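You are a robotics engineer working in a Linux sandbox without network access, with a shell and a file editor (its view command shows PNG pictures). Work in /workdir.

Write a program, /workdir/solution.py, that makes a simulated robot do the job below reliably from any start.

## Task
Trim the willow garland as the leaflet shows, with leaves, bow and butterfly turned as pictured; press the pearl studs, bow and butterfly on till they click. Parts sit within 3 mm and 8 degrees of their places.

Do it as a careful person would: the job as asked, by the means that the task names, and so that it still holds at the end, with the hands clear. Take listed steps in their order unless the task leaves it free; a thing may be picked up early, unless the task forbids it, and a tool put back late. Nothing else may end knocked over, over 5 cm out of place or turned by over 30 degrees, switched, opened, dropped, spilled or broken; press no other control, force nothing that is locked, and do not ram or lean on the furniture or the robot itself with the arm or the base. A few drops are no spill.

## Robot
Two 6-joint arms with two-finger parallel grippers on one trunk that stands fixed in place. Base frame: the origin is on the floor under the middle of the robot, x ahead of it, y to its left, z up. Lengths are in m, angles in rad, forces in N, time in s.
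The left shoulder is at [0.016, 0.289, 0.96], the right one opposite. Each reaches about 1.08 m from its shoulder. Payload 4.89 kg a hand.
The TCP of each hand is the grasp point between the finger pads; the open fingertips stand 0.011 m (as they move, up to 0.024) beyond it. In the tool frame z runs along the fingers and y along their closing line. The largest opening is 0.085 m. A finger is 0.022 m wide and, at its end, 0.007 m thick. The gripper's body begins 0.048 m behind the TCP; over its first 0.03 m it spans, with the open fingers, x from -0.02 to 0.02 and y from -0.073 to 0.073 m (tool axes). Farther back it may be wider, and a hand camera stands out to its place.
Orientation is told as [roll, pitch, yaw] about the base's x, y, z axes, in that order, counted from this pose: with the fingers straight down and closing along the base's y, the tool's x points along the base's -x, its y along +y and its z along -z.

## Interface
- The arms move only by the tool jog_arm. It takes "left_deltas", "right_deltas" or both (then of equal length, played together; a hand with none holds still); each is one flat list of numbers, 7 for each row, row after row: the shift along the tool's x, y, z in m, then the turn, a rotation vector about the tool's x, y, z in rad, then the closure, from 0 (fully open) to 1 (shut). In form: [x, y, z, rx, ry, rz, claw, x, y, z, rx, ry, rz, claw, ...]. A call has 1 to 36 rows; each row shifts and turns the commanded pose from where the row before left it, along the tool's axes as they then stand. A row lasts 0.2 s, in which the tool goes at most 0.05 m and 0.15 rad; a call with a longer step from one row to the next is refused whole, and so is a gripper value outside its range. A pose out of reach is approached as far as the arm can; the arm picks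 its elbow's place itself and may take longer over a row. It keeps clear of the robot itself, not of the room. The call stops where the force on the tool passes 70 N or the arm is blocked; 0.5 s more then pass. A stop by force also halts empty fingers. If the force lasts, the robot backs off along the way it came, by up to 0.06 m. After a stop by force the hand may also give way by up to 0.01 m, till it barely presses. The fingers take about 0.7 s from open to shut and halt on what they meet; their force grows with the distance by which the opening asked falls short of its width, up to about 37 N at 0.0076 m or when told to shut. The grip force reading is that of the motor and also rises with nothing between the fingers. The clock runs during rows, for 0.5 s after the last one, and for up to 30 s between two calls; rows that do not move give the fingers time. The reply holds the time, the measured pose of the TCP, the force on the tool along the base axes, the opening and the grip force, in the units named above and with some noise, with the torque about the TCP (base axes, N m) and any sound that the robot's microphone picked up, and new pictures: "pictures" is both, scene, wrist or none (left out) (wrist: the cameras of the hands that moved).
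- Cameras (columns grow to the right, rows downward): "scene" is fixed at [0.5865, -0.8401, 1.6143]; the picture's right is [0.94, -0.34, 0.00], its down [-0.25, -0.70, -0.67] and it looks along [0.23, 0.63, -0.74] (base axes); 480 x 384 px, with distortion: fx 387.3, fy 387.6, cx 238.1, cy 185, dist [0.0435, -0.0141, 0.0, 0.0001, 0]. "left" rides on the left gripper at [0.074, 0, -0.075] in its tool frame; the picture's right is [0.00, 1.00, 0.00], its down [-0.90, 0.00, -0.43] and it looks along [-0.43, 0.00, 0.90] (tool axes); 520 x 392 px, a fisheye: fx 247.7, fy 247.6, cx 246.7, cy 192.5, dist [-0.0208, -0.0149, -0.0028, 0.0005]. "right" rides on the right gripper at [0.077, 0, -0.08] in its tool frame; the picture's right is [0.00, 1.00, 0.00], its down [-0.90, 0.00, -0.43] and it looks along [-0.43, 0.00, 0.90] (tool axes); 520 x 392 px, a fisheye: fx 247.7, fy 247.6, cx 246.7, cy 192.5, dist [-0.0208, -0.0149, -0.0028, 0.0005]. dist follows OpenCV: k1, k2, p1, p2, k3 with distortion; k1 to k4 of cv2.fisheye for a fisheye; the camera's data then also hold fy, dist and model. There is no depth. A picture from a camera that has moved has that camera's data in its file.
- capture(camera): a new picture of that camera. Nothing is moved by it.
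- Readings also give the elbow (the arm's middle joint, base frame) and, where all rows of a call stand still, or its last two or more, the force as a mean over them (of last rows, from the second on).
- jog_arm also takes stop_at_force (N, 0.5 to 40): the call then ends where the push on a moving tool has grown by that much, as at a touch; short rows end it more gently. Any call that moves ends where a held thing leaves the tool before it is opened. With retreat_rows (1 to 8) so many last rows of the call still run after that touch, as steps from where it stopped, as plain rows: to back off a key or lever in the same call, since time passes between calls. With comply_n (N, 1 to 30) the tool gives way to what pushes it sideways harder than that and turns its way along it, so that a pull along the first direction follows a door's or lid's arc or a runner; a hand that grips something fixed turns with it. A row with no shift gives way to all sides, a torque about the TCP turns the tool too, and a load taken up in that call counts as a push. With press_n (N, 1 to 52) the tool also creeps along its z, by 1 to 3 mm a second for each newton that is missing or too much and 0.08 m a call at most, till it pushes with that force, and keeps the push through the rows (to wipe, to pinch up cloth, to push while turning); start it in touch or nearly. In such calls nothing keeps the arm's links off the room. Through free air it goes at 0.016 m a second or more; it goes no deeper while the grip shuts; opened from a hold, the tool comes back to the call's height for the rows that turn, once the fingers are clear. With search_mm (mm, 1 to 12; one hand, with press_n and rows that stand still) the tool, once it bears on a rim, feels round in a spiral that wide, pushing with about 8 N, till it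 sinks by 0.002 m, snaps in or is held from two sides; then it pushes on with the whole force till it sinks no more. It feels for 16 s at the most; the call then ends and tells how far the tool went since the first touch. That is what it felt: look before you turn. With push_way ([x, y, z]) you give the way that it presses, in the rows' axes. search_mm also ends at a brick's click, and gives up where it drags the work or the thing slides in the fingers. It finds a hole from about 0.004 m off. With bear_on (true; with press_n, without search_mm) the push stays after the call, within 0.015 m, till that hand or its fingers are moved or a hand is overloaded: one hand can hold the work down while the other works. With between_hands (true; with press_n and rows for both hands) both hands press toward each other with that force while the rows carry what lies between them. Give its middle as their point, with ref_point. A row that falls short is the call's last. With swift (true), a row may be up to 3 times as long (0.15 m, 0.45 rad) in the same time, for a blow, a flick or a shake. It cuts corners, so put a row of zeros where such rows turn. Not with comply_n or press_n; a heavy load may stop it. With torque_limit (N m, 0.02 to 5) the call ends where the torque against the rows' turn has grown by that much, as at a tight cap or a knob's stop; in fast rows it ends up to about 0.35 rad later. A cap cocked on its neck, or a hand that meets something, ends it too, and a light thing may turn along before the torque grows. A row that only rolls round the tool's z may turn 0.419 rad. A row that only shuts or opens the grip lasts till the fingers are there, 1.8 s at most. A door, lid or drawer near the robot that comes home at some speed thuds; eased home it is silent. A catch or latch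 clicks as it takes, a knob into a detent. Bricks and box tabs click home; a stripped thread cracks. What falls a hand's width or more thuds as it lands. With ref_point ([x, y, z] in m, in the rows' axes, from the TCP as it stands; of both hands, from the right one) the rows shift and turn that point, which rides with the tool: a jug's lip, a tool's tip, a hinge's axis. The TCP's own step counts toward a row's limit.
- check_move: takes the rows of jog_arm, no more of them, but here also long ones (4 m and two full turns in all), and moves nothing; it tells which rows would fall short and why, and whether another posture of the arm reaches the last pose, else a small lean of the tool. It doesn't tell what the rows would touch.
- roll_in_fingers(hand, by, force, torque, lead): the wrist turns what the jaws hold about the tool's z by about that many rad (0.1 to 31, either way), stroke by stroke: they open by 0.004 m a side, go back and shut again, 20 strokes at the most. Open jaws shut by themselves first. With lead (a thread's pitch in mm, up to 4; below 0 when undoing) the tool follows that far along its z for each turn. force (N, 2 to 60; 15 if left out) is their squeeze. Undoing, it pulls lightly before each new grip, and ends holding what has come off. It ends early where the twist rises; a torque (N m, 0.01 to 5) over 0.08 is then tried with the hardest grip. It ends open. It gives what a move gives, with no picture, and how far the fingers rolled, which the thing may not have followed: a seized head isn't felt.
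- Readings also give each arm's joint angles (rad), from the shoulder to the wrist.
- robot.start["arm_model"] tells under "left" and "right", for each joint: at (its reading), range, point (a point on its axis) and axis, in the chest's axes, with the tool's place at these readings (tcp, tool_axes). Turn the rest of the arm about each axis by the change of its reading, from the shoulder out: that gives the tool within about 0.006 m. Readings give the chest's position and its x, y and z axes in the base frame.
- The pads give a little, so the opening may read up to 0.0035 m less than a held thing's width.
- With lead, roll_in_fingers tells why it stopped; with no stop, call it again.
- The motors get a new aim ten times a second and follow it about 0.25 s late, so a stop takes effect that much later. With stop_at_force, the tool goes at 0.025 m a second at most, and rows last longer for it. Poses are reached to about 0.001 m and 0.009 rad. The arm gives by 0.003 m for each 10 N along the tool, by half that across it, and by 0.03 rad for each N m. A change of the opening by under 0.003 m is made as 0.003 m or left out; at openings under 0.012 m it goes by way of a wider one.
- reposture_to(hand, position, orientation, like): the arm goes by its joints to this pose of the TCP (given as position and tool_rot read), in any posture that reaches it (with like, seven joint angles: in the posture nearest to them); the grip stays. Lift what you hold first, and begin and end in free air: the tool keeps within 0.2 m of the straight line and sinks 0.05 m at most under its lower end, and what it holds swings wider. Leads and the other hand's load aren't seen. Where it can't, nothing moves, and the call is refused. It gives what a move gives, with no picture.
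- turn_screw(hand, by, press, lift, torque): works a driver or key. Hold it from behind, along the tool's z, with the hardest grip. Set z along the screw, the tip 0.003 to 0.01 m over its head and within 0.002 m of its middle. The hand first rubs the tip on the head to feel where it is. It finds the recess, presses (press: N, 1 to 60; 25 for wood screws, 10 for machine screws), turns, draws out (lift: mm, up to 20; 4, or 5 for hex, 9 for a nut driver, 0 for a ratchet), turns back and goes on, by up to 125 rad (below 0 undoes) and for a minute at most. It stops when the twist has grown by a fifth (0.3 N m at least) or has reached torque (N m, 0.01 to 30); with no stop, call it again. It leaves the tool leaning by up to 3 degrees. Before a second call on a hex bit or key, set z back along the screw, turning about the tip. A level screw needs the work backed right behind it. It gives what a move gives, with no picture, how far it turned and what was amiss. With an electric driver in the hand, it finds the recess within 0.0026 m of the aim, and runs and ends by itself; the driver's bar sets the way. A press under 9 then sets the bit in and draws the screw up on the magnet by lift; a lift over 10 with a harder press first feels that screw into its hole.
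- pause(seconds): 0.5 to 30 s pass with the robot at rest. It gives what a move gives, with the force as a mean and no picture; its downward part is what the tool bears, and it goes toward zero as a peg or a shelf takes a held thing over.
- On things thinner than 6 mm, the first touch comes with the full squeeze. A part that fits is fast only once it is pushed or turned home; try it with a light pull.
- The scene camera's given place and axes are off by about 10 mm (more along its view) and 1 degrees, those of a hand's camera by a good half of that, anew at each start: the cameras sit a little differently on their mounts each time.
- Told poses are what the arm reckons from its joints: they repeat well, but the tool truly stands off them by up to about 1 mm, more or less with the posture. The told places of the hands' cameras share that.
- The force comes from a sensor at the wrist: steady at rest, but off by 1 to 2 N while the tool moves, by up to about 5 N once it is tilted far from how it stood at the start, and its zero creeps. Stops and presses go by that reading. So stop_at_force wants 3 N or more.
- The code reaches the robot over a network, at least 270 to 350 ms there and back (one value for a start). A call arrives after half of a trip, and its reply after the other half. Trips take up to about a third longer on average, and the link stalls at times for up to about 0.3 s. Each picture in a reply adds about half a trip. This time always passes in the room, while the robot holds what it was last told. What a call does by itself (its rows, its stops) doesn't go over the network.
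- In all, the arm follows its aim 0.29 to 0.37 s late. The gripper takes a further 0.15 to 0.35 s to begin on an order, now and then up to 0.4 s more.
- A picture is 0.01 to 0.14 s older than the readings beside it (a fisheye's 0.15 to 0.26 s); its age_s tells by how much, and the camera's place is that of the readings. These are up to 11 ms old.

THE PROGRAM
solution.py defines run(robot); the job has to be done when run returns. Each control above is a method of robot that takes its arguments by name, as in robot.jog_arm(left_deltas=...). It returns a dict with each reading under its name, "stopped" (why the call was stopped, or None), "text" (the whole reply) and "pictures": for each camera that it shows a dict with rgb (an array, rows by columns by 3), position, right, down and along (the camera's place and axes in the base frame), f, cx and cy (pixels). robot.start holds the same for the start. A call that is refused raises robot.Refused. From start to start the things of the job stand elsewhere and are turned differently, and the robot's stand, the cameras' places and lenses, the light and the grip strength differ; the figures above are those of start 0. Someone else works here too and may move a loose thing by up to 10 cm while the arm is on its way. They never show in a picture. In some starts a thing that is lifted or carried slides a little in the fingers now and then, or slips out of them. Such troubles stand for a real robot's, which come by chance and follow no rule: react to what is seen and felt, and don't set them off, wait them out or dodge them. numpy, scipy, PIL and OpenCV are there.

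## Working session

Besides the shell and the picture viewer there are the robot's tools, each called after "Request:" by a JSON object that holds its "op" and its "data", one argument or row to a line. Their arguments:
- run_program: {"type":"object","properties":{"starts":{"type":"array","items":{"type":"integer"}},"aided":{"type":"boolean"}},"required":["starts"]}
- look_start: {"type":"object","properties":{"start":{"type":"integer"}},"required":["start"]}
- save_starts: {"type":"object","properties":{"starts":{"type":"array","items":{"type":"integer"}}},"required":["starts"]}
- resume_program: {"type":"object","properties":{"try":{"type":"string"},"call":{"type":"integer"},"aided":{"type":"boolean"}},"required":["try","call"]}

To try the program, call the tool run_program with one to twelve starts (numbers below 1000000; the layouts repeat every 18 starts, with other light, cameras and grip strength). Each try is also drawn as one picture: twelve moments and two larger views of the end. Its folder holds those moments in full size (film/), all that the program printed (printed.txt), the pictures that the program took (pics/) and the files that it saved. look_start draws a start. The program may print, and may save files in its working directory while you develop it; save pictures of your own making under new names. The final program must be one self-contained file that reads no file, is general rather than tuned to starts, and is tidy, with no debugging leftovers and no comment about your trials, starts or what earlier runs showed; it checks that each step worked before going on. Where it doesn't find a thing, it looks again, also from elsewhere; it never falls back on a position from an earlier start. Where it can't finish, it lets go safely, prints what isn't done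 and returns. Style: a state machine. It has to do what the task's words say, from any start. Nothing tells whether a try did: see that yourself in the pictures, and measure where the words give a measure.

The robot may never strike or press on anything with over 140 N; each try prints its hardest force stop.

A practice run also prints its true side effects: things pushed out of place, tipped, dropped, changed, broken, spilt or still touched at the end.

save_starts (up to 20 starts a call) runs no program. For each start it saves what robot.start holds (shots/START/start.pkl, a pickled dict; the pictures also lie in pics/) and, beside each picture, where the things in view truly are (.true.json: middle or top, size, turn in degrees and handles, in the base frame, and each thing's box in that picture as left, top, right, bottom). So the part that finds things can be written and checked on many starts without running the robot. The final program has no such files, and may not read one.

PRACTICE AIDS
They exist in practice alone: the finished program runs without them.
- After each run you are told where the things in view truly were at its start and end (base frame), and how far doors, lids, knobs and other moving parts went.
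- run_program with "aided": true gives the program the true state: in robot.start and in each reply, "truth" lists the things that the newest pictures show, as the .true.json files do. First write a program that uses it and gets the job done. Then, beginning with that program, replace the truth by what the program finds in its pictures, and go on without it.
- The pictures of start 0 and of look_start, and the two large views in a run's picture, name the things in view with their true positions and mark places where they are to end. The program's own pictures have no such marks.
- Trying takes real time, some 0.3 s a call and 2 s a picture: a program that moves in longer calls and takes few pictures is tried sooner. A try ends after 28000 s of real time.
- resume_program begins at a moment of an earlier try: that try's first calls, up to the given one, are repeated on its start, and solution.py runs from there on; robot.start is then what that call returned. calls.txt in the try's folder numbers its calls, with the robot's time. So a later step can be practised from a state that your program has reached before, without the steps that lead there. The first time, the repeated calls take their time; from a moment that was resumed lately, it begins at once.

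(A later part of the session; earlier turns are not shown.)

```bash
cd /workdir; cat src/c_things.py src/d_arm.py
```

```text
# ---------------------------------------------------------------- the kit (sizes in mm)

def flower_model(tint, edge, petal, wall, heart):
    return Model(Layer(Outline(disc(17), *rosette(6, 9, 17)), 0, 6.4, "petal", "edge"),
                 Layer(Outline(disc(11.7), *rosette(6, 6.3, 11.7, 30)), 6.4, 10, "heart", "wall"),
                 Layer(3.2, 10, 10, "hole"), tint=tint, shades=dict(edge=1, petal=1, wall=1),
                 ground=MAT, edge=edge, petal=petal, wall=wall, heart=heart, hole=np.multiply(edge, 0.5))


def stub_model(radius, rim, top):
    return Model(Layer(12, -6.5, 0, "disc", "rim"), Layer(radius, 0, 8.3, "tip", "shaft"),
                 ground=WILLOW, rim=rim, disc=top, shaft=(136, 101, 62), tip=(205, 171, 126))


MAT, WILLOW = (140, 142, 147), (106, 90, 78)
ORANGE, TEAL = hue_tint(21, 14, 0.52), hue_tint(182, 30, 0.3)
PEG = Model(Layer(12, -6.5, 0, "disc", "rim"), Layer(3, 0, 21.3, "tip", "shaft"),
            Layer(2.2, 21.3, 29, "tip", "shaft"),
            ground=WILLOW, rim=(111, 81, 50), disc=(192, 155, 110), shaft=(136, 101, 62), tip=(205, 171, 126))
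ORANGE_SEAT = stub_model(3.9, (173, 84, 34), (229, 123, 58))
TEAL_SEAT = stub_model(5.0, (29, 97, 90), (50, 139, 138))

BLADE = polygon(mirrored([(0, 0), (5, 5.5), (10, 10.3), (14.5, 12.75), (19.5, 13.8), (25, 12.8), (31, 9.8),
                          (37, 5.2), (43, 0)]))
LEAF_MODEL = Model(Layer(Outline(lambda x, y: BLADE(abs(x), y)), 0, 4.6, "blade", "edge"),
                   Layer(10, 0, 10.8, "hub", "wall"), Layer(3.3, 10.8, 10.8, "hole"),
                   tint=hue_tint(115, 36, 0.22), shades=dict(edge=1, blade=1, wall=1, hub=1),
                   ground=MAT, edge=(40, 63, 34), blade=(92, 150, 81), wall=(48, 81, 40), hub=(98, 160, 88),
                   hole=(15, 37, 11))
FRILL_MODEL = Model(Layer(Outline(disc(32.5), *rosette(18, 5.5, 32.5)), 0, 3.7, "lace", "edge"),
                    Layer(Outline(*rosette(18, 1.92, 32.95), *rosette(18, 2.09, 26.96, 10),
                                  *rosette(18, 1.54, 20.46)), 3.7, 3.7, "eye"),
                    Layer(10, 3.7, 10.6, "hub", "wall"), Layer(3.2, 10.6, 10.6, "eye"),
                    tint=eyelets, shades=dict(lace=0, eye=1, hub=0),
                    ground=MAT, edge=(98, 96, 96), lace=(215, 210, 207), eye=(55, 52, 49), wall=(141, 138, 136),
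                    hub=(220, 213, 209))
PEARL_MODEL = Model(Layer(7.45, 0, 11.3, "dome", "wall"), Layer(6.95, 11.3, 14.2, "dome", "brow"),
                    Layer(4.64, 14.2, 16.5, "dome"), Layer(2.2, 16.5, 17.9, "dome"),
                    tint=white_knobs, shades=dict(dome=1),
                    ground=MAT, wall=(135, 130, 125), brow=(175, 170, 165), dome=(225, 220, 212))
BUTTERFLY_MODEL = Model(
    Layer(Outline(*wings((13.08, 19.97, 9.07), (-1.08, 6, 0), (3.89, 6, 0)),
                  *wings((-13.95, 14.91, 6.61), (-0.99, 6, 0), (-4.27, 5, 0))), 0.6, 7.6, "wing", "edge"),
    Layer(Outline(*wings((14.11, 20.93, 4.15)), *wings((-13.94, 14.91, 3.12))), 7.9, 7.9, "spot"),
    Layer(7.9, 0, 18.2, "body", "wall"), Layer(5.2, 18.2, 21, "body"),
    tint=hue_tint(20, 16, 0.42), shades=dict(wing=1, spot=0, body=0),
    ground=MAT, edge=(91, 45, 23), wing=(212, 121, 69), spot=(241, 233, 229), wall=(45, 32, 28), body=(74, 64, 60))
BOW_MODEL = Model(
    Layer(Outline(*[polygon(mirrored([(5, 3.3), (33.6, 5.58), (28.67, 0)]), way) for way in (28.4, -28.4)]),
          0, 4.45, "tail", "edge"),
    Layer(Outline(*wings((2.82, 8, 0), (-1.69, 8, 0), (4.21, 27.63, 5.99), (-7.18, 27.48, 7.25))),
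          0, 10.4, "loop", "edge"),
    Layer(9.9, 0, 17, "knot", "wall"), Layer(7, 17, 20.1, "knot"),
    tint=TEAL, shades=dict(edge=1, tail=1, loop=1, wall=1, knot=1),
    ground=MAT, edge=(16, 54, 55), tail=(42, 103, 108), loop=(41, 131, 138), wall=(20, 70, 71), knot=(40, 125, 131))


@dataclass(eq=False)
class Hold:
    """A way for the pads to take a part (mm and degrees)."""
    width: float               # between the pads
    height: float              # of the fingertips over the part's base
    yaws: range = range(0, 360, 10)
    contact: float = 0.0       # how far beside the part's axis the pads have to bear
    steepest: float = 90.0     # the most that the hand may be tilted
    firm: bool = True          # whether it is good for putting the part on, or only for moving it


@dataclass(eq=False)
class Kind:
    """A kind of part; it looks the same after each turn by its period (degrees; 0 if it is round)."""
    name: str
    model: Model
    period: int
    holds: tuple
    like_enough: float = 0.72  # the likeness from which on a picture counts as showing it
    snaps: bool = False
    pointed: bool = False      # the leaflet prescribes how it is turned


def flower(colour, tint, *colours):
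    holds = (Hold(47.2, 1.2, range(0, 360, 60), 8.5, 10), Hold(52, 1.2, range(30, 360, 60), firm=False))
    return Kind(colour + " flower", flower_model(tint, *colours), 60, holds)


LEAF = Kind("leaf pair", LEAF_MODEL, 180, (Hold(21, 1.2, range(0, 360, 180), 4), Hold(19, 5.6, firm=False)),
            pointed=True)
FRILL = Kind("lace frill", FRILL_MODEL, 20, (Hold(19, 4.7),), like_enough=0.6)
PURPLE = flower("purple", hue_tint(264, 36, 0.14), (62, 46, 88), (115, 88, 165), (90, 72, 120), (172, 148, 212))
YELLOW = flower("yellow", hue_tint(49, 14, 0.34), (100, 76, 26), (220, 178, 54), (135, 105, 28), (250, 232, 132))
PINK = flower("pink", hue_tint(336, 30, 0.12), (108, 55, 72), (212, 115, 150), (158, 92, 116), (240, 182, 206))
PEARL = Kind("pearl stud", PEARL_MODEL, 0, (Hold(15, 3),), snaps=True)
BUTTERFLY = Kind("butterfly", BUTTERFLY_MODEL, 360, (Hold(16, 9),), like_enough=0.6, snaps=True, pointed=True)
BOW = Kind("bow", BOW_MODEL, 360, (Hold(20, 11.5),), snaps=True, pointed=True)
SHUT_TIPS = Hold(0, 0)
KINDS = (LEAF, FRILL, PURPLE, YELLOW, PINK, BUTTERFLY, BOW, PEARL)

# The leaflet's steps, as parts by seat. Seats count anticlockwise from the orange one, and
# each part ends with its x axis pointing out from the ring's middle.
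STEPS = ({1: LEAF, 3: LEAF, 5: LEAF, 7: LEAF},
         {2: FRILL, 6: FRILL},
         {1: PURPLE, 2: YELLOW, 3: PINK, 5: PINK, 6: YELLOW, 7: PURPLE},
         {seat: PEARL for seat in (1, 2, 3, 5, 6, 7)},
         {0: BUTTERFLY, 4: BOW})


# ---------------------------------------------------------------- the arms

FULLY_OPEN = 0.085
WRIST_TO_TCP, WRIST_AHEAD, WRIST_ASIDE = 0.242, 0.1, 0.134
LONGEST_STRETCH, WIDEST_ROLL = 0.81, 2.88


def finger_reach(opening):
    """How far the fingertips stand beyond the TCP."""
    return MM * float(np.interp(opening / MM, [0, 20, 40, 60, 85], [23.8, 24, 22.6, 18.7, 10.9]))


def hand_blocks(opening):
    """The pads, their backs, the linkages and the body, each as eight corners in the tool frame."""
    gap, tip = opening / 2 / MM, finger_reach(opening) / MM
    wide = 45 + gap / 1.5
    ends = (((11, gap, gap + 7, tip), (11, gap, gap + 7, tip - 37.5)),
            ((7.5, gap + 7, gap + 14, tip - 6), (7.5, gap + 7, gap + 14, tip - 37.5)),
            ((13.5, gap, min(gap + 40, wide), tip - 37), (20, 5, wide, -48)),
            ((20, 0, wide, -48), (35, 0, wide, -78)))
    return [MM * np.array([[x, side * y, z] for half, inner, outer, z in block
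                           for x in (-half, half) for y in (inner, outer)])
            for block in ends for side in (1, -1)]


CAMERA_BLOCK = MM * np.array([[x, y, z] for z in (-60, -110) for x in (35, 100) for y in (-25, 25)])


@functools.cache
def hand_points(opening):
    """Points spread through the hand and its camera, in the tool frame."""
    z, x, y = (np.linspace([1, 0], [0, 1], count) for count in (4, 5, 6))
    weights = np.einsum("ai,bj,ck->abcijk", z, x, y).reshape(-1, 8)
    return np.concatenate([weights @ block for block in (*hand_blocks(opening), CAMERA_BLOCK)])


def attitude(yaw, tilt=0.0):
    """Tool axes: at yaw 0 the camera is on the robot's side; tilt swings the fingertips away from it."""
    return turn(UP * yaw) @ turn([0.0, -tilt, 0.0]) @ FINGERS_DOWN


class Arm:
    """One arm with its hand camera; aim is the pose that it was last told to take."""

    def __init__(self, robot, name):
        self.robot, self.name = robot, name
        self.side = 1 if name == "left" else -1
        self.base = np.add(robot.start["chest position"], robot.start["arm_model"][name]["point"][0])
        self.offset = np.zeros(3)
        self.clicked = False
        self.note(robot.start)
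        self.aim = self.tool
        self.asked = FULLY_OPEN
        picture = robot.start["pictures"][name]
        self.lens = Lens(picture)
        self.view = View(picture, self.lens)
        self.bracket = self.tool.inverse() @ self.view.told
        self.mount, self.gains = Pose.flat([0, 0, 0]), None

    def note(self, reply):
        angles = reply[self.name + "_tool_rot"]
        self.tool = Pose(reply[self.name + "_position"] + self.offset,
                         Rotation.from_euler("xyz", angles).as_matrix() @ FINGERS_DOWN)
        self.opening = reply[self.name + "_gripper_width"]
        self.clicked |= bool(re.search(r"heard:.*(snap|click)", reply.get("text", "")))
        self.reply = reply

    def posture(self, pose):
        """The heading of the arm's plane, the wrist's roll against it and the arm's stretch at a pose."""
        wrist = pose.p - WRIST_TO_TCP * pose.R[:, 2] - self.base
        bearing = math.atan2(wrist[1], wrist[0]) + self.side * math.asin(
            min(1.0, WRIST_ASIDE / length(wrist[:2])))
        across = heading(bearing + math.pi / 2)
        ahead = unit(np.cross(pose.R[:, 2], across))
        roll = math.atan2(-ahead @ pose.R[:, 1], -ahead @ pose.R[:, 0])
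        joint = wrist - WRIST_AHEAD * ahead
        return bearing, roll, length(joint - across * (across @ joint))

    def reaches(self, pose):
        _, roll, stretch = self.posture(pose)
        return abs(roll) < WIDEST_ROLL and stretch < LONGEST_STRETCH

    def within_reach(self, pose):
        """The pose, drawn towards the arm's base as far as needed."""
        inward = unit((self.base - pose.p) * [1, 1, 0])
        for _ in range(60):
            if self.posture(pose)[2] < LONGEST_STRETCH:
                break
            pose = pose.shifted(5 * MM * inward)
        return pose

    def route(self, goal, height):
        """Poses that lead up to a safe height, across and down to the goal, within the wrist's range."""
        start, end = (pose.at_height(max(pose.p[2], height)) for pose in (self.aim, goal))
        swing = sum(self.posture(end)[:2]) - sum(self.posture(start)[:2])
        rest = Pose(start.p, turn(UP * swing) @ start.R).twist_to(end)
        count = max(1, math.ceil(max(length(rest[:3]) / 0.045, (abs(swing) + length(rest[3:])) / 0.135)))
        across = [Pose(start.p, turn(UP * swing * share) @ start.R).moved(rest * share)
                  for share in np.arange(count + 1) / count]
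        return [self.within_reach(pose) for pose in across] + [goal]

    def rows(self, goals, step):
        rows, here = [], self.aim
        for goal in goals:
            twist = here.twist_to(goal)
            count = math.ceil(max(length(twist[:3]) / step, length(twist[3:]) / 0.14) - 1e-6)
            for _ in range(count):
                there = here.moved(twist / count)
                change = here.inverse() @ there
                rows.append([*change.p, *turn_vector(change.R)])
                here = there
        return rows

    def play(self, rows, **options):
        claw = 1.0 - self.asked / FULLY_OPEN
        flat = [float(number) for row in rows for number in (*row, claw)]
        self.note(self.robot.jog_arm(**{self.name + "_deltas": flat}, **options))
        for row in rows:
            self.aim = self.aim @ Pose(np.array(row[:3]), turn(row[3:]))
        if self.reply["stopped"] or "press_n" in options or length(self.aim.p - self.tool.p) > 3 * MM:
            self.aim = self.tool
        return not self.reply["stopped"]

    def move(self, *goals, step=0.047, still=0, **options):
        """Goes through the goals, then stands still for some rows; tells whether nothing stopped it."""
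        rows = self.rows(goals, step)
        rows += [[0.0] * 6] * (still if rows else max(still, 1))
        while len(rows) > 36:
            if not self.play(rows[:30]):
                return False
            rows = rows[30:]
        return self.play(rows, **options)

    def settle(self, goal):
        """Comes down to the goal from just above it, making up for what the arm stood off its aim."""
        self.aim = Pose(self.tool.p, self.aim.R)
        return self.move(goal, step=3 * MM, still=1)

    def feel(self, goal, step=2.5 * MM, force=4.0):
        """Goes straight to the goal, or till it touches something; tells whether the way was free."""
        start = self.aim
        if self.move(goal, step=max(step, length(goal.p - start.p) / 30), stop_at_force=force):
            return True
        way = unit(goal.p - start.p)
        self.aim = Pose(start.p + way * (way @ (self.tool.p - start.p)), goal.R)
        return False

    def press(self, force, **options):
        """Pushes straight down."""
        self.move(still=5, press_n=force, push_way=(-self.aim.R[2]).tolist(), **options)

    def grip(self, opening):
        self.asked = min(max(opening, 0.0), FULLY_OPEN)
        self.move(still=2)

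    def look(self, *goals):
        """Goes through the goals and returns the hand camera's view from the last."""
        self.move(*goals, still=3, pictures="wrist")
        picture = self.reply["pictures"].get(self.name) or self.robot.capture(camera=self.name)["pictures"][self.name]
        if self.gains is None:
            self.gains = white_balance(picture["rgb"])
        self.view = View(picture, self.lens, self.mount, self.gains)
        tool = self.view.told @ self.bracket.inverse()
        self.offset = self.offset + tool.p - self.tool.p
        self.aim = self.tool = tool
        self.view.hide([tool.place(block) for block in hand_blocks(self.opening)], 2)
        return self.view

    def outlook(self, pose, bodies):
        """What the camera would have before it at a pose, with some bodies (tool frame) in the hand."""
        view = copy.copy(self.view)
        view.camera, view.hidden = pose @ self.bracket @ self.mount, ~self.lens.usable
        view.hide([pose.place(body) for body in (*hand_blocks(self.opening), *bodies)], 4)
        return view

    def camera_at(self, point, yaw=0.0, tilt=0.0):
        R = attitude(yaw, tilt)
        return self.within_reach(Pose(point - R @ self.bracket.p, R))

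    def aimed_at(self, point, yaw, tilt, distance, aside=0.0):
        """The pose from which the camera sees a point at a distance, aside (rad) from its axis."""
        sight = attitude(yaw, tilt) @ self.bracket.R @ [0.0, math.sin(aside), math.cos(aside)]
        return self.camera_at(point - distance * sight, yaw, tilt)
```

```bash
cd /workdir; cat src/f_plan.py; cat dev/hook.py dev/lib.py dev/tr.py dev/sh.py dev/sc.py
```

```text
# ---------------------------------------------------------------- planning

TRAVEL_HEIGHT = 0.118          # of the TCP over the table
TALLEST = 0.085                # more than anything of the kit stands over the table
SPARE_OPENING = 12 * MM
AWKWARD = 1.5                  # the cost of a task at which its part is first moved to a better spot
FITTING_TILTS = (0, 8, -8, 14, -14, 20, -20)
MOVING_TILTS = (0, 8, -8, 14, -14, -20, -28, -36, -44)


@functools.lru_cache(5000)
def grasp(hold, yaw, tilt):
    """The tool's pose in the frame of a part that it holds; yaw and tilt are in degrees."""
    yaw, tilt = math.radians(yaw), math.radians(tilt)
    R, way = attitude(yaw, tilt), math.copysign(MM, tilt)
    overlap = min(11 * math.cos(tilt), hold.contact + 2 / max(math.tan(abs(tilt)), 1e-3))
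    lowest_corner = UP * hold.height * MM - way * overlap * heading(yaw)
    return Pose(lowest_corner - way * 11 * R[:, 0] - finger_reach(hold.width * MM) * R[:, 2], R)


def clearance(things, clouds):
    """For each cloud of points, how far it can come straight down past some things (pose, model)."""
    least, low, high = np.full(len(clouds), np.inf), clouds.min(axis=(0, 1)), clouds.max(axis=(0, 1))
    for pose, model in things:
        if length((np.clip(pose.p, low, high) - pose.p)[:2]) < model.radius + 0.01:
            x, y, z = np.moveaxis(pose.local(clouds) / MM, -1, 0).astype(np.float32)
            for layer in model.layers:
                least = np.minimum(least, MM * np.maximum(layer.gap(x, y), z - layer.high).min(axis=1))
    return least


def stacks_after(step):
    return [tuple(parts[seat] for parts in STEPS[:step + 1] if seat in parts) for seat in range(8)]


def step_of(kind):
    return next(step for step, parts in enumerate(STEPS) if kind in parts.values())


@dataclass
class Task:
    """One arm takes one part to a seat, or else to a spot on the table."""
    cost: float
    arm: Arm
    part: Part
    hold: Hold
    yaw: int                   # of the hand against the part
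    tilt: int
    spin: int                  # of the part against its seat or spot
    seat: int = None
    spot: np.ndarray = None

    @property
    def grasp(self):
        return grasp(self.hold, self.yaw, self.tilt)


def cheapest(tasks):
    return min(filter(None, tasks), key=lambda task: task.cost, default=None)


class Planner:
    """Chooses how to take parts and where to put them down in between."""

    def __init__(self, arms, garland, parts):
        self.arms, self.garland, self.parts = arms, garland, parts
        self.table_points, self.table_views = [], []

    def strains(self, arm, place, hold, tilt, things, willow=True):
        """How awkward the hand is at each yaw at which it can hold a part in that place."""
        costs = {}
        for yaw in hold.yaws:
            _, roll, stretch = arm.posture((place @ grasp(hold, yaw, tilt)).at_height(self.garland.table + TRAVEL_HEIGHT))
            if abs(roll) < WIDEST_ROLL and stretch < LONGEST_STRETCH:
                costs[yaw] = 0.04 * abs(tilt) + 0.1 * roll ** 2 + 10 * max(0.0, stretch - 0.79)
        if not costs:
            return {}
        hand = hand_points(hold.width * MM + SPARE_OPENING)
        hand = hand[grasp(hold, 0, tilt).place(hand)[:, 2] + place.p[2] < self.garland.table + TALLEST]
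        clouds = np.array([(place @ grasp(hold, yaw, tilt)).place(hand) for yaw in costs], np.float32)
        gaps = clearance(things, clouds)
        if willow:
            over = clouds[..., 2] - self.garland.pose.p[2]
            gaps = np.minimum(gaps, np.maximum(self.garland.distance(clouds), over).min(axis=1))
        return {yaw: cost + 100 * max(0.0, 10 * MM - gap) for (yaw, cost), gap in zip(costs.items(), gaps) if gap > MM}

    def around(self, part, stacks):
        others = [(other.pose, other.kind.model) for other in self.parts if other is not part]
        return others + list(self.garland.things(stacks))

    def lies_open(self, pose, kind, stacks):
        """Whether nothing on the ring overhangs a part that lies there."""
        return clearance(self.garland.things(stacks), pose.place(kind.model.footprint)[None])[0] > 2 * MM

    def fitting(self, arm, part, seat, stacks, pose=None):
        """The best way for an arm to put a part, from its own or another pose, straight on a seat."""
        pose, kind = pose or part.pose, part.kind
        if not self.lies_open(pose, kind, stacks):
            return None
        hold, best = kind.holds[0], None
        below = stacks_after(step_of(kind) - 1)[seat]
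        place = seat_on(self.garland.pose, seat).shifted(UP * sum(under.model.height for under in below))
        for tilt in FITTING_TILTS:
            if abs(tilt) > hold.steepest or best and best.cost < 0.08 * abs(tilt):
                break
            picks = self.strains(arm, pose, hold, tilt, self.around(part, stacks))
            puts = picks and self.strains(arm, place, hold, tilt, self.garland.things(stacks, seat), False)
            best = cheapest([best] + [Task(picks[a] + puts[b], arm, part, hold, a, tilt, b - a, seat)
                                      for a in picks for b in puts if (b - a) % (kind.period or 1) == 0])
        return best

    def liftable(self, part, stacks):
        """All ways to take a part up, best first."""
        things = self.around(part, stacks)
        return sorted((Task(cost + (not hold.firm), arm, part, hold, yaw, tilt, 0)
                       for arm in self.arms for hold in part.kind.holds
                       for tilt in MOVING_TILTS if abs(tilt) <= hold.steepest
                       for yaw, cost in self.strains(arm, part.pose, hold, tilt, things).items()),
                      key=lambda task: task.cost)

    def gets_trapped(self, part):
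        """Whether the parts that go on the ring before it will keep the hand from a part."""
        if self.garland.distance(part.pose.p) > 0.1:
            return False
        stacks = stacks_after(step_of(part.kind))
        things, hold = self.around(part, stacks), part.kind.holds[0]
        costs = [cost for arm in self.arms for tilt in FITTING_TILTS if abs(tilt) <= hold.steepest
                 for cost in self.strains(arm, part.pose, hold, tilt, things).values()]
        return not self.lies_open(part.pose, part.kind, stacks) or min(costs, default=AWKWARD) >= AWKWARD

    def is_bare(self, spot, radius):
        """Whether two of the views of the table showed nothing but even ground round a spot."""
        points = spot + np.array([share * radius * heading(k * math.pi / 12)
                                  for share in (0.2, 0.4, 0.6, 0.8, 1.0) for k in range(24)])
        spreads = []
        for view in self.table_views:
            if view.shows(points).all():
                u, v = np.round(view.project(points)).astype(int).T
                spreads.append(np.ptp(np.log(view.rgb[v, u] + 40), axis=0).max())
        return len(spreads) > 1 and sorted(spreads)[1] < 0.3

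    def free_spots(self, part):
        """Bare places on the table between the things seen on it, best first."""
        ring, radius = self.garland.pose, part.kind.model.radius
        hull = cv2.convexHull(np.array([point[:2] for point in self.table_points], np.float32))
        spots = []
        for x, y in itertools.product(np.arange(-10, 11) * 0.02, np.arange(-20, 21) * 0.02):
            spot = ring.place([x, y, -SEAT_HEIGHT])
            room = min([length(spot - other.pose.p) - other.kind.model.radius
                        for other in self.parts if other is not part] + [self.garland.distance(spot) - 0.025]) - radius
            if room > 0.012 and cv2.pointPolygonTest(hull, spot[:2].tolist(), True) > 0.5 * radius:
                stretch = min(length((spot - arm.base)[:2]) for arm in self.arms)
                spots.append((length(spot - part.pose.p) + 2 * max(0.0, stretch - 0.84) - 5 * min(room, 0.05), spot))
        spots.sort(key=lambda entry: entry[0])
        return (spot for _, spot in spots if self.is_bare(spot, radius + 8 * MM))

    def moving(self, part, seat):
        """A way to bring a part to a spot from where it can go straight on its seat when its turn comes."""
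        now, later = self.garland.stacks, stacks_after(step_of(part.kind))
        picks = self.liftable(part, now)[:3]
        for spot in itertools.islice(self.free_spots(part), 15):
            for pick in picks:
                anyhow = dataclasses.replace(pick.hold, yaws=range(0, 360, 20))
                puts = self.strains(pick.arm, Pose.flat(spot), anyhow, pick.tilt, self.around(part, now))
                tasks = []
                for yaw in sorted(puts, key=puts.get)[:4]:
                    pose = Pose.flat(spot, math.radians(yaw - pick.yaw))
                    onward = cheapest(self.fitting(arm, part, seat, later, pose) for arm in self.arms)
                    if onward:
                        tasks.append(dataclasses.replace(pick, cost=0.3 * puts[yaw] + onward.cost,
                                                         spin=yaw - pick.yaw, spot=spot))
                if tasks:
                    return cheapest(tasks)
        return None

    def pairs(self, wanted):
        """The seats of a step, each with the part that suits it, taken from right to left."""
        for kind in dict.fromkeys(wanted.values()):
            seats = [seat for seat in wanted if wanted[seat] is kind]
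            parts = [part for part in self.parts if part.kind is kind]
            costs = [[length(part.pose.p - seat_on(self.garland.pose, seat).p) ** 2 for part in parts] for seat in seats]
            for row, column in zip(*linear_sum_assignment(costs)):
                yield seats[row], parts[column]

    def next_task(self, step, wanted, busy):
        """What to do next for a step that still wants some seats filled; the busy arm is favoured."""
        for later in STEPS[step + 1:]:
            for seat, part in self.pairs(later):
                if not part.shifted and self.gets_trapped(part):
                    task = self.moving(part, seat)
                    if task:
                        return task
        pairs = sorted(self.pairs(wanted), key=lambda pair: -busy.side * pair[1].pose.p[1])
        for seat, part in pairs:
            task = cheapest(self.fitting(arm, part, seat, self.garland.stacks) for arm in self.arms)
            if task is None or task.cost > AWKWARD and not part.shifted:
                task = self.moving(part, seat) or task
            if task:
                return task
        return None


import pickle, time, traceback
LOG = open("trace.txt", "w", buffering=1)
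def say(*a): print(*a, file=LOG)
def mm(v): return "(" + ",".join("%.1f" % (1000 * x) for x in v) + ")"
def dumpP(p): return None if p is None else (p.p, p.R)
SHOTS, CALLS = [], [0]
_play, _look = Arm.play, Arm.look
def play(self, rows, **o):
    r = _play(self, rows, **o); t = self.reply["text"]; CALLS[0] += 1
    heard = re.findall(r"heard:.*", t)
    if self.reply["stopped"] or heard or "press_n" in o or "stop_at_force" in o:
        j = JOB; h = "h%.1f %s" % (1000 * j.height(), mm((self.tool @ j.held).p[:2] - j.goal().p[:2])) if j.held else "z%.1f" % (1000 * (self.tool.p[2] - j.garland.table))
        say("     #%d" % CALLS[0], {k: v for k, v in o.items() if k != "push_way"}, h, "w%.1f" % (1000 * self.opening), "F", np.round(self.reply[self.name + "_ft_force"]).tolist(), re.sub(r"stopped in row \d+ \(\w+ hand\): |; the commanded.*", "", self.reply["stopped"] or "").replace("the force on the tool changed by as much as was asked", "touch").replace("it sank and bears again, or is held from two sides", "sank")[:130], *heard)
    return r
def look(self, *g):
    v = _look(self, *g); j = JOB; t = j.task
    SHOTS.append(dict(state=STATE, hand=self.name, pic=self.reply["pictures"].get(self.name), tool=dumpP(self.tool), mount=dumpP(self.mount), gains=self.gains, opening=self.opening, t=self.reply["time"],
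                      ring=dumpP(j.garland.pose), stacks=[[KINDS.index(k) for k in s] for s in j.garland.stacks], held=dumpP(j.held),
                      task=t and dict(kind=KINDS.index(t.part.kind), pose=dumpP(t.part.pose), seat=t.seat, yaw=t.yaw, tilt=t.tilt, spin=t.spin)))
    return v
Arm.play, Arm.look = play, look
_measured, _follow = measured, Garland.follow
def measured(views, kind, pose, *a):
    p = _measured(views, kind, pose, *a)
    if STATE in ("approach", "descend", "verify", "inspect"):
        say("     s%d fit %.2f" % (len(SHOTS) - 1, p.likeness), mm((p.pose.p - pose.p)[:2]), "%.1fdeg" % math.degrees(wrap(p.pose.yaw - pose.yaw)))
    return p
def follow(self, view, *a, **k):
    old = self.pose; r = _follow(self, view, *a, **k)
    say("     s%d ring" % (len(SHOTS) - 1), r, len(self.in_sight(view, self.pose)), mm((self.pose.p - old.p)[:2]), "%.1fdeg" % math.degrees(wrap(self.pose.yaw - old.yaw)))
    return r
Garland.follow = follow
_in_hand = in_hand
def in_hand(view, kind, tool, P):
    Q = _in_hand(view, kind, tool, P); y = tool.R[:, 1]; x = np.cross(y, UP); t = P.twist_to(Q.pose)
    say("     s%d hand %.2f x%.1f z%.1f p%.1f y%.1f" % (len(SHOTS) - 1, Q.likeness, t[:3] @ x * 1e3, t[2] * 1e3, math.degrees(t[3:] @ y), math.degrees(t[5])))
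    return Q
_setback = Job.setback
def setback(self, trouble, state):
    say("  !! " + trouble); return _setback(self, trouble, state)
Job.setback = setback
def run(robot):
    global JOB, STATE
    JOB = j = Job(robot); state = j.find_ring
    try:
        while state:
            STATE = state.__name__; t = j.task
            if STATE == "approach":
                say("== %.0fs" % max(a.reply.get("time", 0) for a in j.arms), t.arm.name, t.part.kind.name, mm(t.part.pose.p[:2]), "seat", t.seat, "yaw", t.yaw, "tilt", t.tilt, "spin", t.spin, "cost %.1f" % t.cost)
            else: say("  " + STATE)
            state = state()
            if STATE == "calibrate": say("   ", mm(j.garland.pose.p), mm(j.arm.mount.p), [(p.kind.name[:4], round(p.likeness, 2)) for p in j.parts if p.likeness < 0.8], {k.name: n for k, n in j.missing().items()})
    except Exception:
        say(traceback.format_exc()); print(traceback.format_exc()[-400:])
    say("end %.0fs" % j.arm.reply["time"]); pickle.dump(SHOTS, open("shots.pkl", "wb"))
import sys,pickle,json,time,glob,os
sys.path.insert(0,"/workdir/dev")
for _f in sorted(glob.glob('/workdir/src/*.py')): exec(compile(open(_f).read(),_f,'exec'))
np.set_printoptions(precision=3,suppress=True,linewidth=170)
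_L={}
def lens_of(p):
    k=(p['f'],p['cx'],p['cy'])
    if k not in _L: _L[k]=Lens(p)
    return _L[k]
def loadpic(path):
    p=json.load(open(path[:-4]+'.json')); p['rgb']=cv2.imread(path)[:,:,::-1].copy(); return p
def mkview(p,mount=None):
    if isinstance(p,str): p=loadpic(p)
    return View(p,lens_of(p),mount)
def tile(ims,cols,size=None):
    if size: ims=[cv2.resize(i,None,fx=size/max(i.shape[:2]),fy=size/max(i.shape[:2]),interpolation=cv2.INTER_CUBIC) for i in ims]
    H=max(i.shape[0] for i in ims); W=max(i.shape[1] for i in ims)
    ims=[np.pad(i,((0,H-i.shape[0]),(0,W-i.shape[1]),(0,0))) for i in ims]
    while len(ims)%cols: ims.append(np.zeros_like(ims[0]))
    return np.vstack([np.hstack(ims[i:i+cols]) for i in range(0,len(ims),cols)])
def u8(im): return np.clip(im,0,255).astype(np.uint8)
def save(name,im): cv2.imwrite('/workdir/v/'+name+'.png',u8(im)[:,:,::-1])
def triple(p): return [u8(p.rgb),u8(p.drawn),u8(128+2*(p.rgb-p.drawn)*p.seen[...,None])]
def mount0(hand):
    x=pickle.load(open(f'/workdir/dev/mount0_{hand}.pkl','rb')); return Pose(x[:3],turn(x[3:6]))
def rect(v,pose,half=0.05,res=0.000125,grid=True):
    a=np.arange(-half,half,res); X,Y=np.meshgrid(a,-a)
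    uv=v.project(pose.place(np.dstack([X,Y,0*X]))).astype(np.float32)
    im=u8(cv2.remap(v.rgb,uv[...,0],uv[...,1],cv2.INTER_CUBIC))
    if grid:
        for g in np.arange(-4,5)*0.01:
            k=int(round((g+half)/res))
            if 0<=k<len(a): im[k,::4]=255*(g==0); im[::4,k]=255*(g==0)
    return im
def loadrun(d,cal=None):
    out=[]; L=pickle.load(open(d+'/log.pkl','rb')); n=int(d.split('start')[1])
    class R: start=pickle.load(open(f'/workdir/shots/{n}/start.pkl','rb'))
    A={h:Arm(R,h) for h in ('left','right')}
    G={h:white_balance([e for e in L if e['hand']==h and e['tag']=='ring'][0]['pic']['rgb']) for h in A}
    for e in L:
        h=e['hand']; v=View(e['pic'],A[h].lens,Pose(*cal[n,h][:2]) if cal else None,G[h]); v.tool=v.told@A[h].bracket.inverse()
        v.hide([v.tool.place(b) for b in hand_blocks(0.085)],2 if cal else 0); v.tag=e['tag']; v.hand=h; out.append(v)
    return out
def truth(n): return json.load(open(f'/workdir/shots/{n%18}/pics/000_scene.true.json'))['things']
def PP(x): return None if x is None else Pose(*x)
def shots(d):
    S=pickle.load(open(f'/workdir/runs/{d}/shots.pkl','rb'))
    for s in S:
        for k in ('tool','mount','ring','held'): s[k]=PP(s[k])
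    return S
def sview(s,hide=True):
    v=View(s['pic'],lens_of(s['pic']),s['mount'],s['gains'])
    if hide: v.hide([s['tool'].place(b) for b in hand_blocks(s['opening'])],2)
    return v
def sgarland(s):
    g=Garland(); g.pose=s['ring']; g.stacks=[tuple(KINDS[k] for k in st) for st in s['stacks']]; return g
import sys,re
for d in sys.argv[1:]:
    s=open(d+'/trace.txt').read()
    s=re.sub(r"\{'stop_at_force': [\d.]+\}","feel",s); s=re.sub(r"\{'press_n': (\d+), 'search_mm': \d+\}",r"SEARCH\1",s); s=re.sub(r"\{'press_n': (\d+)\}",r"press\1",s)
    s=re.sub(r"\.0([,\]])",r"\1",s); s=re.sub(r", ",",",s); s=s.replace('deg','°')
    s=re.sub(r"#\d+ ","",s); s=re.sub(r"w[\d.]+ F (\[.*?\]) *\n",r"\n",s)
    s=re.sub(r"\n +"," ",s)
    for a,b in (('descend','D'),('close','C'),('carry','K'),('thread','T'),('seat verify','V'),('verify','V'),(' choose',''),('ring True','R'),(' fit ',' '),('heard: ','')): s=s.replace(a,b)
    print(s)
exec(open('/workdir/dev/lib.py').read())
ims=[]; S=None
for a in sys.argv[1:]:
    if 'start' in a: S=shots(a); continue
    im=u8(S[int(a)]['pic']['rgb'][...,:3]).copy(); cv2.putText(im,a,(5,25),0,0.8,(255,255,0),2); ims.append(im)
save('a',tile(ims,3 if len(ims)>4 else 2))
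exec(open('/workdir/dev/lib.py').read())
ims=[]; S=None
for a in sys.argv[1:]:
    if 'start' in a: S=shots(a); continue
    s=S[int(a)]; v=sview(s); kind=KINDS[s['task']['kind']]
    P=s['tool']@s['held'] if s['held'] else Pose(*s['task']['pose'])
    c=v.project(P.p+UP*0.005); r=max(45,int(kind.model.radius*2600))
    im=cv2.getRectSubPix(u8(v.rgb),(2*r,2*r),tuple(map(float,c))); im=cv2.resize(im,(300,300),interpolation=cv2.INTER_CUBIC); cv2.putText(im,a,(5,25),0,0.8,(255,255,0),2); ims.append(im)
save('a',tile(ims,4))
```

```bash
cd /workdir; python dev/tr.py runs/010_start43 | cut -c1-700 | tail -32
```

```text
  find_ring calibrate (793.5,-23.5,774.1) (0,0,0.0) [] {'leaf pair': 2,'lace frill': 1,'purple flower': 1,'yellow flower': 1,'pink flower': 1,'pearl stud': 3,'bow': 1} calibrate (793.7,-23.1,773.7) (-4.6,7.2,8.8) [] {}
== 135s right purple flower (808.1,-168.0) seat None yaw 60 tilt 0 spin -40 cost 0.0 s25 0.94 (-0.3,-0.0) 4.5° D feel z21.9  s26 0.93 (-0,0.2) 0.1° C set_down feel h0.6 (0.3,0.0) 
== 157s right leaf pair (904.7,-420.8) seat 7 yaw 0 tilt 0 spin 0 cost 0.1 s27 0.98 (-0.4,0.5) 2.1° D feel z25.2  s28 0.97 (0.1,0.1) 0.2° C K s29 hand 0.97 x0.9 z0.0 p-0.3 y-0.4 s29 R 4 (0.7,1.7) -0.1° T feel h-0.2 (0.7,-0.6)  V s30 R 5 (-0.1,0.2) -0.0° s30 0.92 (-0.3,-0.1) 0.1°
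== 186s right leaf pair (694,-246.0) seat 5 yaw 180 tilt 0 spin 0 cost 0.3 s31 0.98 (0.3,0.1) 6.0° D feel z24.6  s32 0.98 (-0,-0.3) -0.1° C K s33 hand 0.93 x0.0 z0.0 p0.1 y-0.3 s33 R 3 (-0.4,-0.0) -0.0° T feel h0.2 (-0,-0.1)  V s34 R 3 (-0,-0.3) -0.1° s34 0.92 (0.3,0.2) 0.2°
== 221s left leaf pair (625.9,136.3) seat 1 yaw 180 tilt 0 spin -180 cost 0.2 s35 0.98 (0.5,0.2) 4.1° D feel z25.4  s36 0.98 (-0.1,0.0) -0.2° C K s37 hand 0.97 x-0.7 z0.0 p0.3 y0.1 s37 R 4 (0.3,0.3) 0.5° T feel h-0.5 (-0.1,0.1)  V s38 R 5 (-0.1,0.1) -0.0° s38 0.92 (0.1,0.0) 0.0°
== 256s right leaf pair (595.6,264.0) seat 3 yaw 0 tilt 0 spin 180 cost 0.2 s39 0.96 (-0.3,0.1) 5.8° D feel z25.3  s40 0.96 (-0,0.3) -0.0° C K s41 hand 0.93 x-0.2 z0.0 p0.0 y-0.1 s41 R 3 (-0.5,-0.1) -0.4° T feel h-0.3 (-0,0.4)  V s42 R 3 (-0.3,-0.4) -0.1° s42 0.92 (0,0.1) -0.0°
== 288s right lace frill (769.7,-434.8) seat 6 yaw 330 tilt 0 spin -240 cost 0.0 s43 0.89 (-0.4,-0.3) 0.1° D feel z28.9  s44 0.88 (0.2,0.1) -0.0° C K s45 hand 0.88 x0.2 z0.0 p0.1 y-0.2 s45 R 5 (0.7,0.3) 0.1° T feel h-0.0 (-0.6,0.6)  V s46 R 6 (-0.5,0.6) -0.2° s46 0.86 (0.3,0.2) 0.1°
== 322s left lace frill (742,415.1) seat 2 yaw 0 tilt 0 spin 240 cost 0.0 s47 0.88 (0,-0.4) -1.7° D feel z28.9  s48 0.84 (0.1,-0.1) 0.1° C K s49 hand 0.86 x-0.0 z0.0 p0.0 y0.2 s49 R 5 (0.1,0.2) 0.5° T feel h-0.3 (0.4,-0.1)  V s50 R 5 (-0,-0.0) -0.1° s50 0.86 (0,0.3) 0.1°
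== 350s left purple flower (924.6,306.5) seat 1 yaw 0 tilt 0 spin 300 cost 0.0 s51 0.97 (0.1,0.2) -1.9° D feel z22.6  s52 0.97 (-0.1,0.0) -0.1° C K s53 hand 0.97 x-0.0 z0.0 p0.1 y0.3 s53 R 5 (0,-0.0) 0.1° T feel h0.4 (0.3,-0.2)  V s54 R 3 (-0,-0.4) -0.0° s54 0.97 (0.1,-0.0) -0.3°
== 380s left yellow flower (874.1,198.3) seat 2 yaw 300 tilt 0 spin -60 cost 0.0 s55 0.96 (-0.2,-0.1) 1.3° D feel z22.3  s56 0.95 (0.1,-0.1) -0.0° C K s57 hand 0.96 x-0.2 z0.0 p0.3 y0.5 s57 R 5 (-0.2,-0.0) -0.0° T feel h0.3 (0.2,-0.2)  V s58 R 5 (-0,0.6) -0.1° s58 0.97 (-0.6,0.3) -0.0°
== 411s right pink flower (673.1,187.9) seat 3 yaw 0 tilt 0 spin 240 cost 0.0 s59 0.95 (-0.2,0.5) 5.1° D feel z22.8  s60 0.95 (0.2,0.1) -0.1° C K s61 hand 0.94 x0.1 z0.0 p-0.2 y0.2 s61 R 5 (-0.5,-0.4) -0.3° T feel h-0.1 (0.4,0.3)  V s62 R 5 (-0,-0.4) -0.0° s62 0.90 (-0.6,0.0) -0.1°
== 440s right pink flower (828.4,-316.5) seat 5 yaw 0 tilt 0 spin 120 cost 0.0 s63 0.93 (-0.6,0.5) 2.8° D feel z22.7  s64 0.93 (0.1,-0.0) 0.0° C K s65 hand 0.96 x0.2 z0.0 p0.2 y-0.6 s65 R 5 (0.7,-0.1) 0.0° T feel h0.1 (0.2,0.3) w47.7 F [0,1,1] touch V s66 R 5 (-0.2,0.3) 0.0° s66 0.91 (-0.6,0.1) 0.0°
== 468s right yellow flower (967.8,-227.7) seat 6 yaw 0 tilt 8 spin 120 cost 0.8 s67 0.96 (-0.5,-0.2) 1.2° D feel z24.1  s68 0.92 (0.2,0.1) -0.1° C K s69 hand 0.94 x0.6 z0.0 p0.1 y-0.7 s69 R 5 (-0.1,0.4) 0.1° T feel h0.3 (0.3,-0.7) w47.7 F [1,1,1] touch V s70 R 6 (0.4,-0.0) -0.2° s70 0.94 (-0.4,0.1) 0.3°
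== 495s right purple flower (793.4,-227.1) seat 7 yaw 60 tilt 0 spin 0 cost 0.0 s71 0.96 (-0.3,-0.1) -4.0° D feel z22.1  s72 0.96 (0.2,0.0) -0.1° C K s73 hand 0.95 x0.4 z0.0 p0.2 y-0.8 s73 R 5 (0,-0.3) 0.1° T feel h0.0 (0.5,-0.1)  V s74 R 4 (-0.4,0.0) 0.1° s74 0.96 (-0.6,0.1) 0.2°
== 523s right pearl stud (1001.2,-291.5) seat 7 yaw 0 tilt 14 spin 50 cost 1.1 s75 0.95 (-1,-0.8) 0.0° D feel z29.4  s76 0.52 (-0,-0.2) 0.0° C K s77 hand 1.00 x0.7 z0.0 p0.0 y0.0 s77 R 4 (0.4,-0.0) 0.0° T feel h7.8 (0.2,0.1) w14.7 F [0,1,0] touch press8 h7.8 (0.3,0.1)  SEARCH8 h1.7 (0.7,0.5) w14.7 F [1,1,1] sank seat press5 h1.7 (0.8,0.6)  press16 h0.5 (0.4,0.5) w14.7 F [-3,-1,14]  snap V s78 R 4 (-0.2,0.5) 0.2° s78 0.54 (4.6,-0.1) 0.0°
== 557s right pearl stud (926.9,-276.6) seat 6 yaw 0 tilt 0 spin 90 cost 0.0 s79 0.92 (-1.3,-0.7) 0.0° D feel z26.1  s80 0.73 (0.5,-0.0) 0.0° C K s81 hand 1.00 x0.1 z0.0 p0.0 y0.0 s81 R 5 (0,-0.2) -0.0° T feel h3.9 (0.2,-0.1)  seat press5 h1.6 (0.5,-0.1)  press16 h0.2 (0.9,-0.2) w14.7 F [-2,-1,13]  snap V s82 R 6 (-0,0.8) 0.1° s82 0.71 (2.6,-0.1) 0.0°
== 586s right pearl stud (646.6,-128.7) seat 5 yaw 10 tilt 0 spin 130 cost 0.0 s83 0.96 (-0,-0.8) 0.0° D feel z26.8  s84 0.13 (0.6,-0.5) 0.0° C K s85 hand 1.00 x0.9 z0.0 p0.0 y0.0 s85 R 5 (0,-0.4) -0.1° T feel h8.6 (-0.7,0.3) w14.7 F [1,0,0] touch press8 h8.6 (-0.7,0.3)  SEARCH8 h2.0 (-1.4,-0.8) w14.7 F [1,0,0] sank seat press5 h1.9 (-1.3,-0.8)  press16 h0.7 (-1.2,-1.1) w14.7 F [-3,-2,14]  snap V s86 R 3 (-1.4,-1.3) -0.7° s86 0.79 (1,-0.1) 0.0°
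== 621s right pearl stud (572.1,185.9) seat 3 yaw 40 tilt 0 spin 200 cost 0.0 s87 0.95 (-0,-1.3) 0.0° D feel z26.6  s88 0.30 (0.5,0.2) 0.0° C K s89 hand 1.00 x-1.0 z0.0 p0.0 y0.0 s89 R 5 (-0.2,-0.1) 0.1° T feel h8.9 (0.2,0.4) w14.7 F [1,0,0] touch press8 h8.8 (0.1,0.4)  SEARCH8 h1.8 (-1.3,-1.6) w14.7 F [1,0,0] sank seat press5 h1.7 (-1.2,-1.5)  press16 h0.6 (-1.5,-1.4) w14.7 F [-2,-2,14]  snap V s90 R 5 (-0.5,0.3) 0.3° s90 0.31 (6.3,2.2) 0.0°
== 662s left pearl stud (919.2,229.3) seat 1 yaw 0 tilt 0 spin 290 cost 0.0 s91 0.97 (-0.2,-0.5) 0.0° D feel z27.4  s92 0.73 (0.4,-0.2) 0.0° C K s93 hand 1.00 x-0.7 z0.0 p0.0 y0.0 s93 R 4 (0.4,-0.2) 0.4° T feel h7.4 (-0.4,0.6) w14.7 F [-1,-0,-0] touch press8 h1.7 (0,0.3)  seat press5 h1.8 (0,0.4)  press16 h1.5 (0,0.3)  press25 h0.7 (-0.4,0.4) w14.7 F [-4,0,25]  snap V s94 R 2 (0.4,0.3) -0.1° s94 0.91 (0.1,-0.1) 0.0°
== 696s left pearl stud (601,360.4) seat 2 yaw 10 tilt 0 spin 230 cost 0.0 s95 0.98 (-0.6,-0.2) 0.0° D feel z27.5  s96 0.46 (0.5,-0.0) 0.0° C K lost !! the pearl stud slipped out search_near
== 728s right pearl stud (823.9,-2.9) seat 2 yaw 50 tilt 0 spin 240 cost 0.4 s101 0.82 (-0.6,-1.3) 0.0° D feel z27.4  s102 0.27 (-0.1,-0.2) 0.0° C !! the fingers did not C on the pearl stud
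== 744s right pearl stud (821.2,-2.7) seat 2 yaw 50 tilt 0 spin 240 cost 0.4 s103 0.80 (-0.1,-1.3) 0.0° D feel z27.1  s104 0.34 (-0.5,0.2) 0.0° C !! the fingers did not C on the pearl stud
== 757s right pearl stud (820.6,-2.5) seat 2 yaw 50 tilt 0 spin 240 cost 0.4 s105 0.81 (0.3,-1.3) 0.0° D feel z27.9  s106 0.41 (-0.4,-0.5) 0.0° C K s107 hand 1.00 x-0.8 z0.0 p0.0 y0.0 s107 R 5 (-0.5,0.4) -0.5° T feel h7.5 (-0.3,1.0) w18.5 F [1,1,0] touch press8 h7.5 (-0.3,1.0)  SEARCH8 h-1.7 (4.6,0.9) w17.6 F [1,-0,1] sank seat press5 h-1.8 (5.1,1.1)  press16 h-2.0 (5.8,1.5)  press25 h-2.3 (6.3,1.8)  thumb press5 z92.5  press25 z90.9  press40 z90.2  V s108 R 4 (-1,-1.4) 1.7° s108 -0.04 (0.5,-1.7) 0.0° !! the pearl stud does not sit on its seat search_near survey !! no pearl stud was found within reach survey !! no pearl stud was found within reach give_up finish
end 974s
```

```bash
cd /workdir; python dev/sh.py 010_start43 96 97 98 101 102 107 108 109 110
```

```text
(no output)
```

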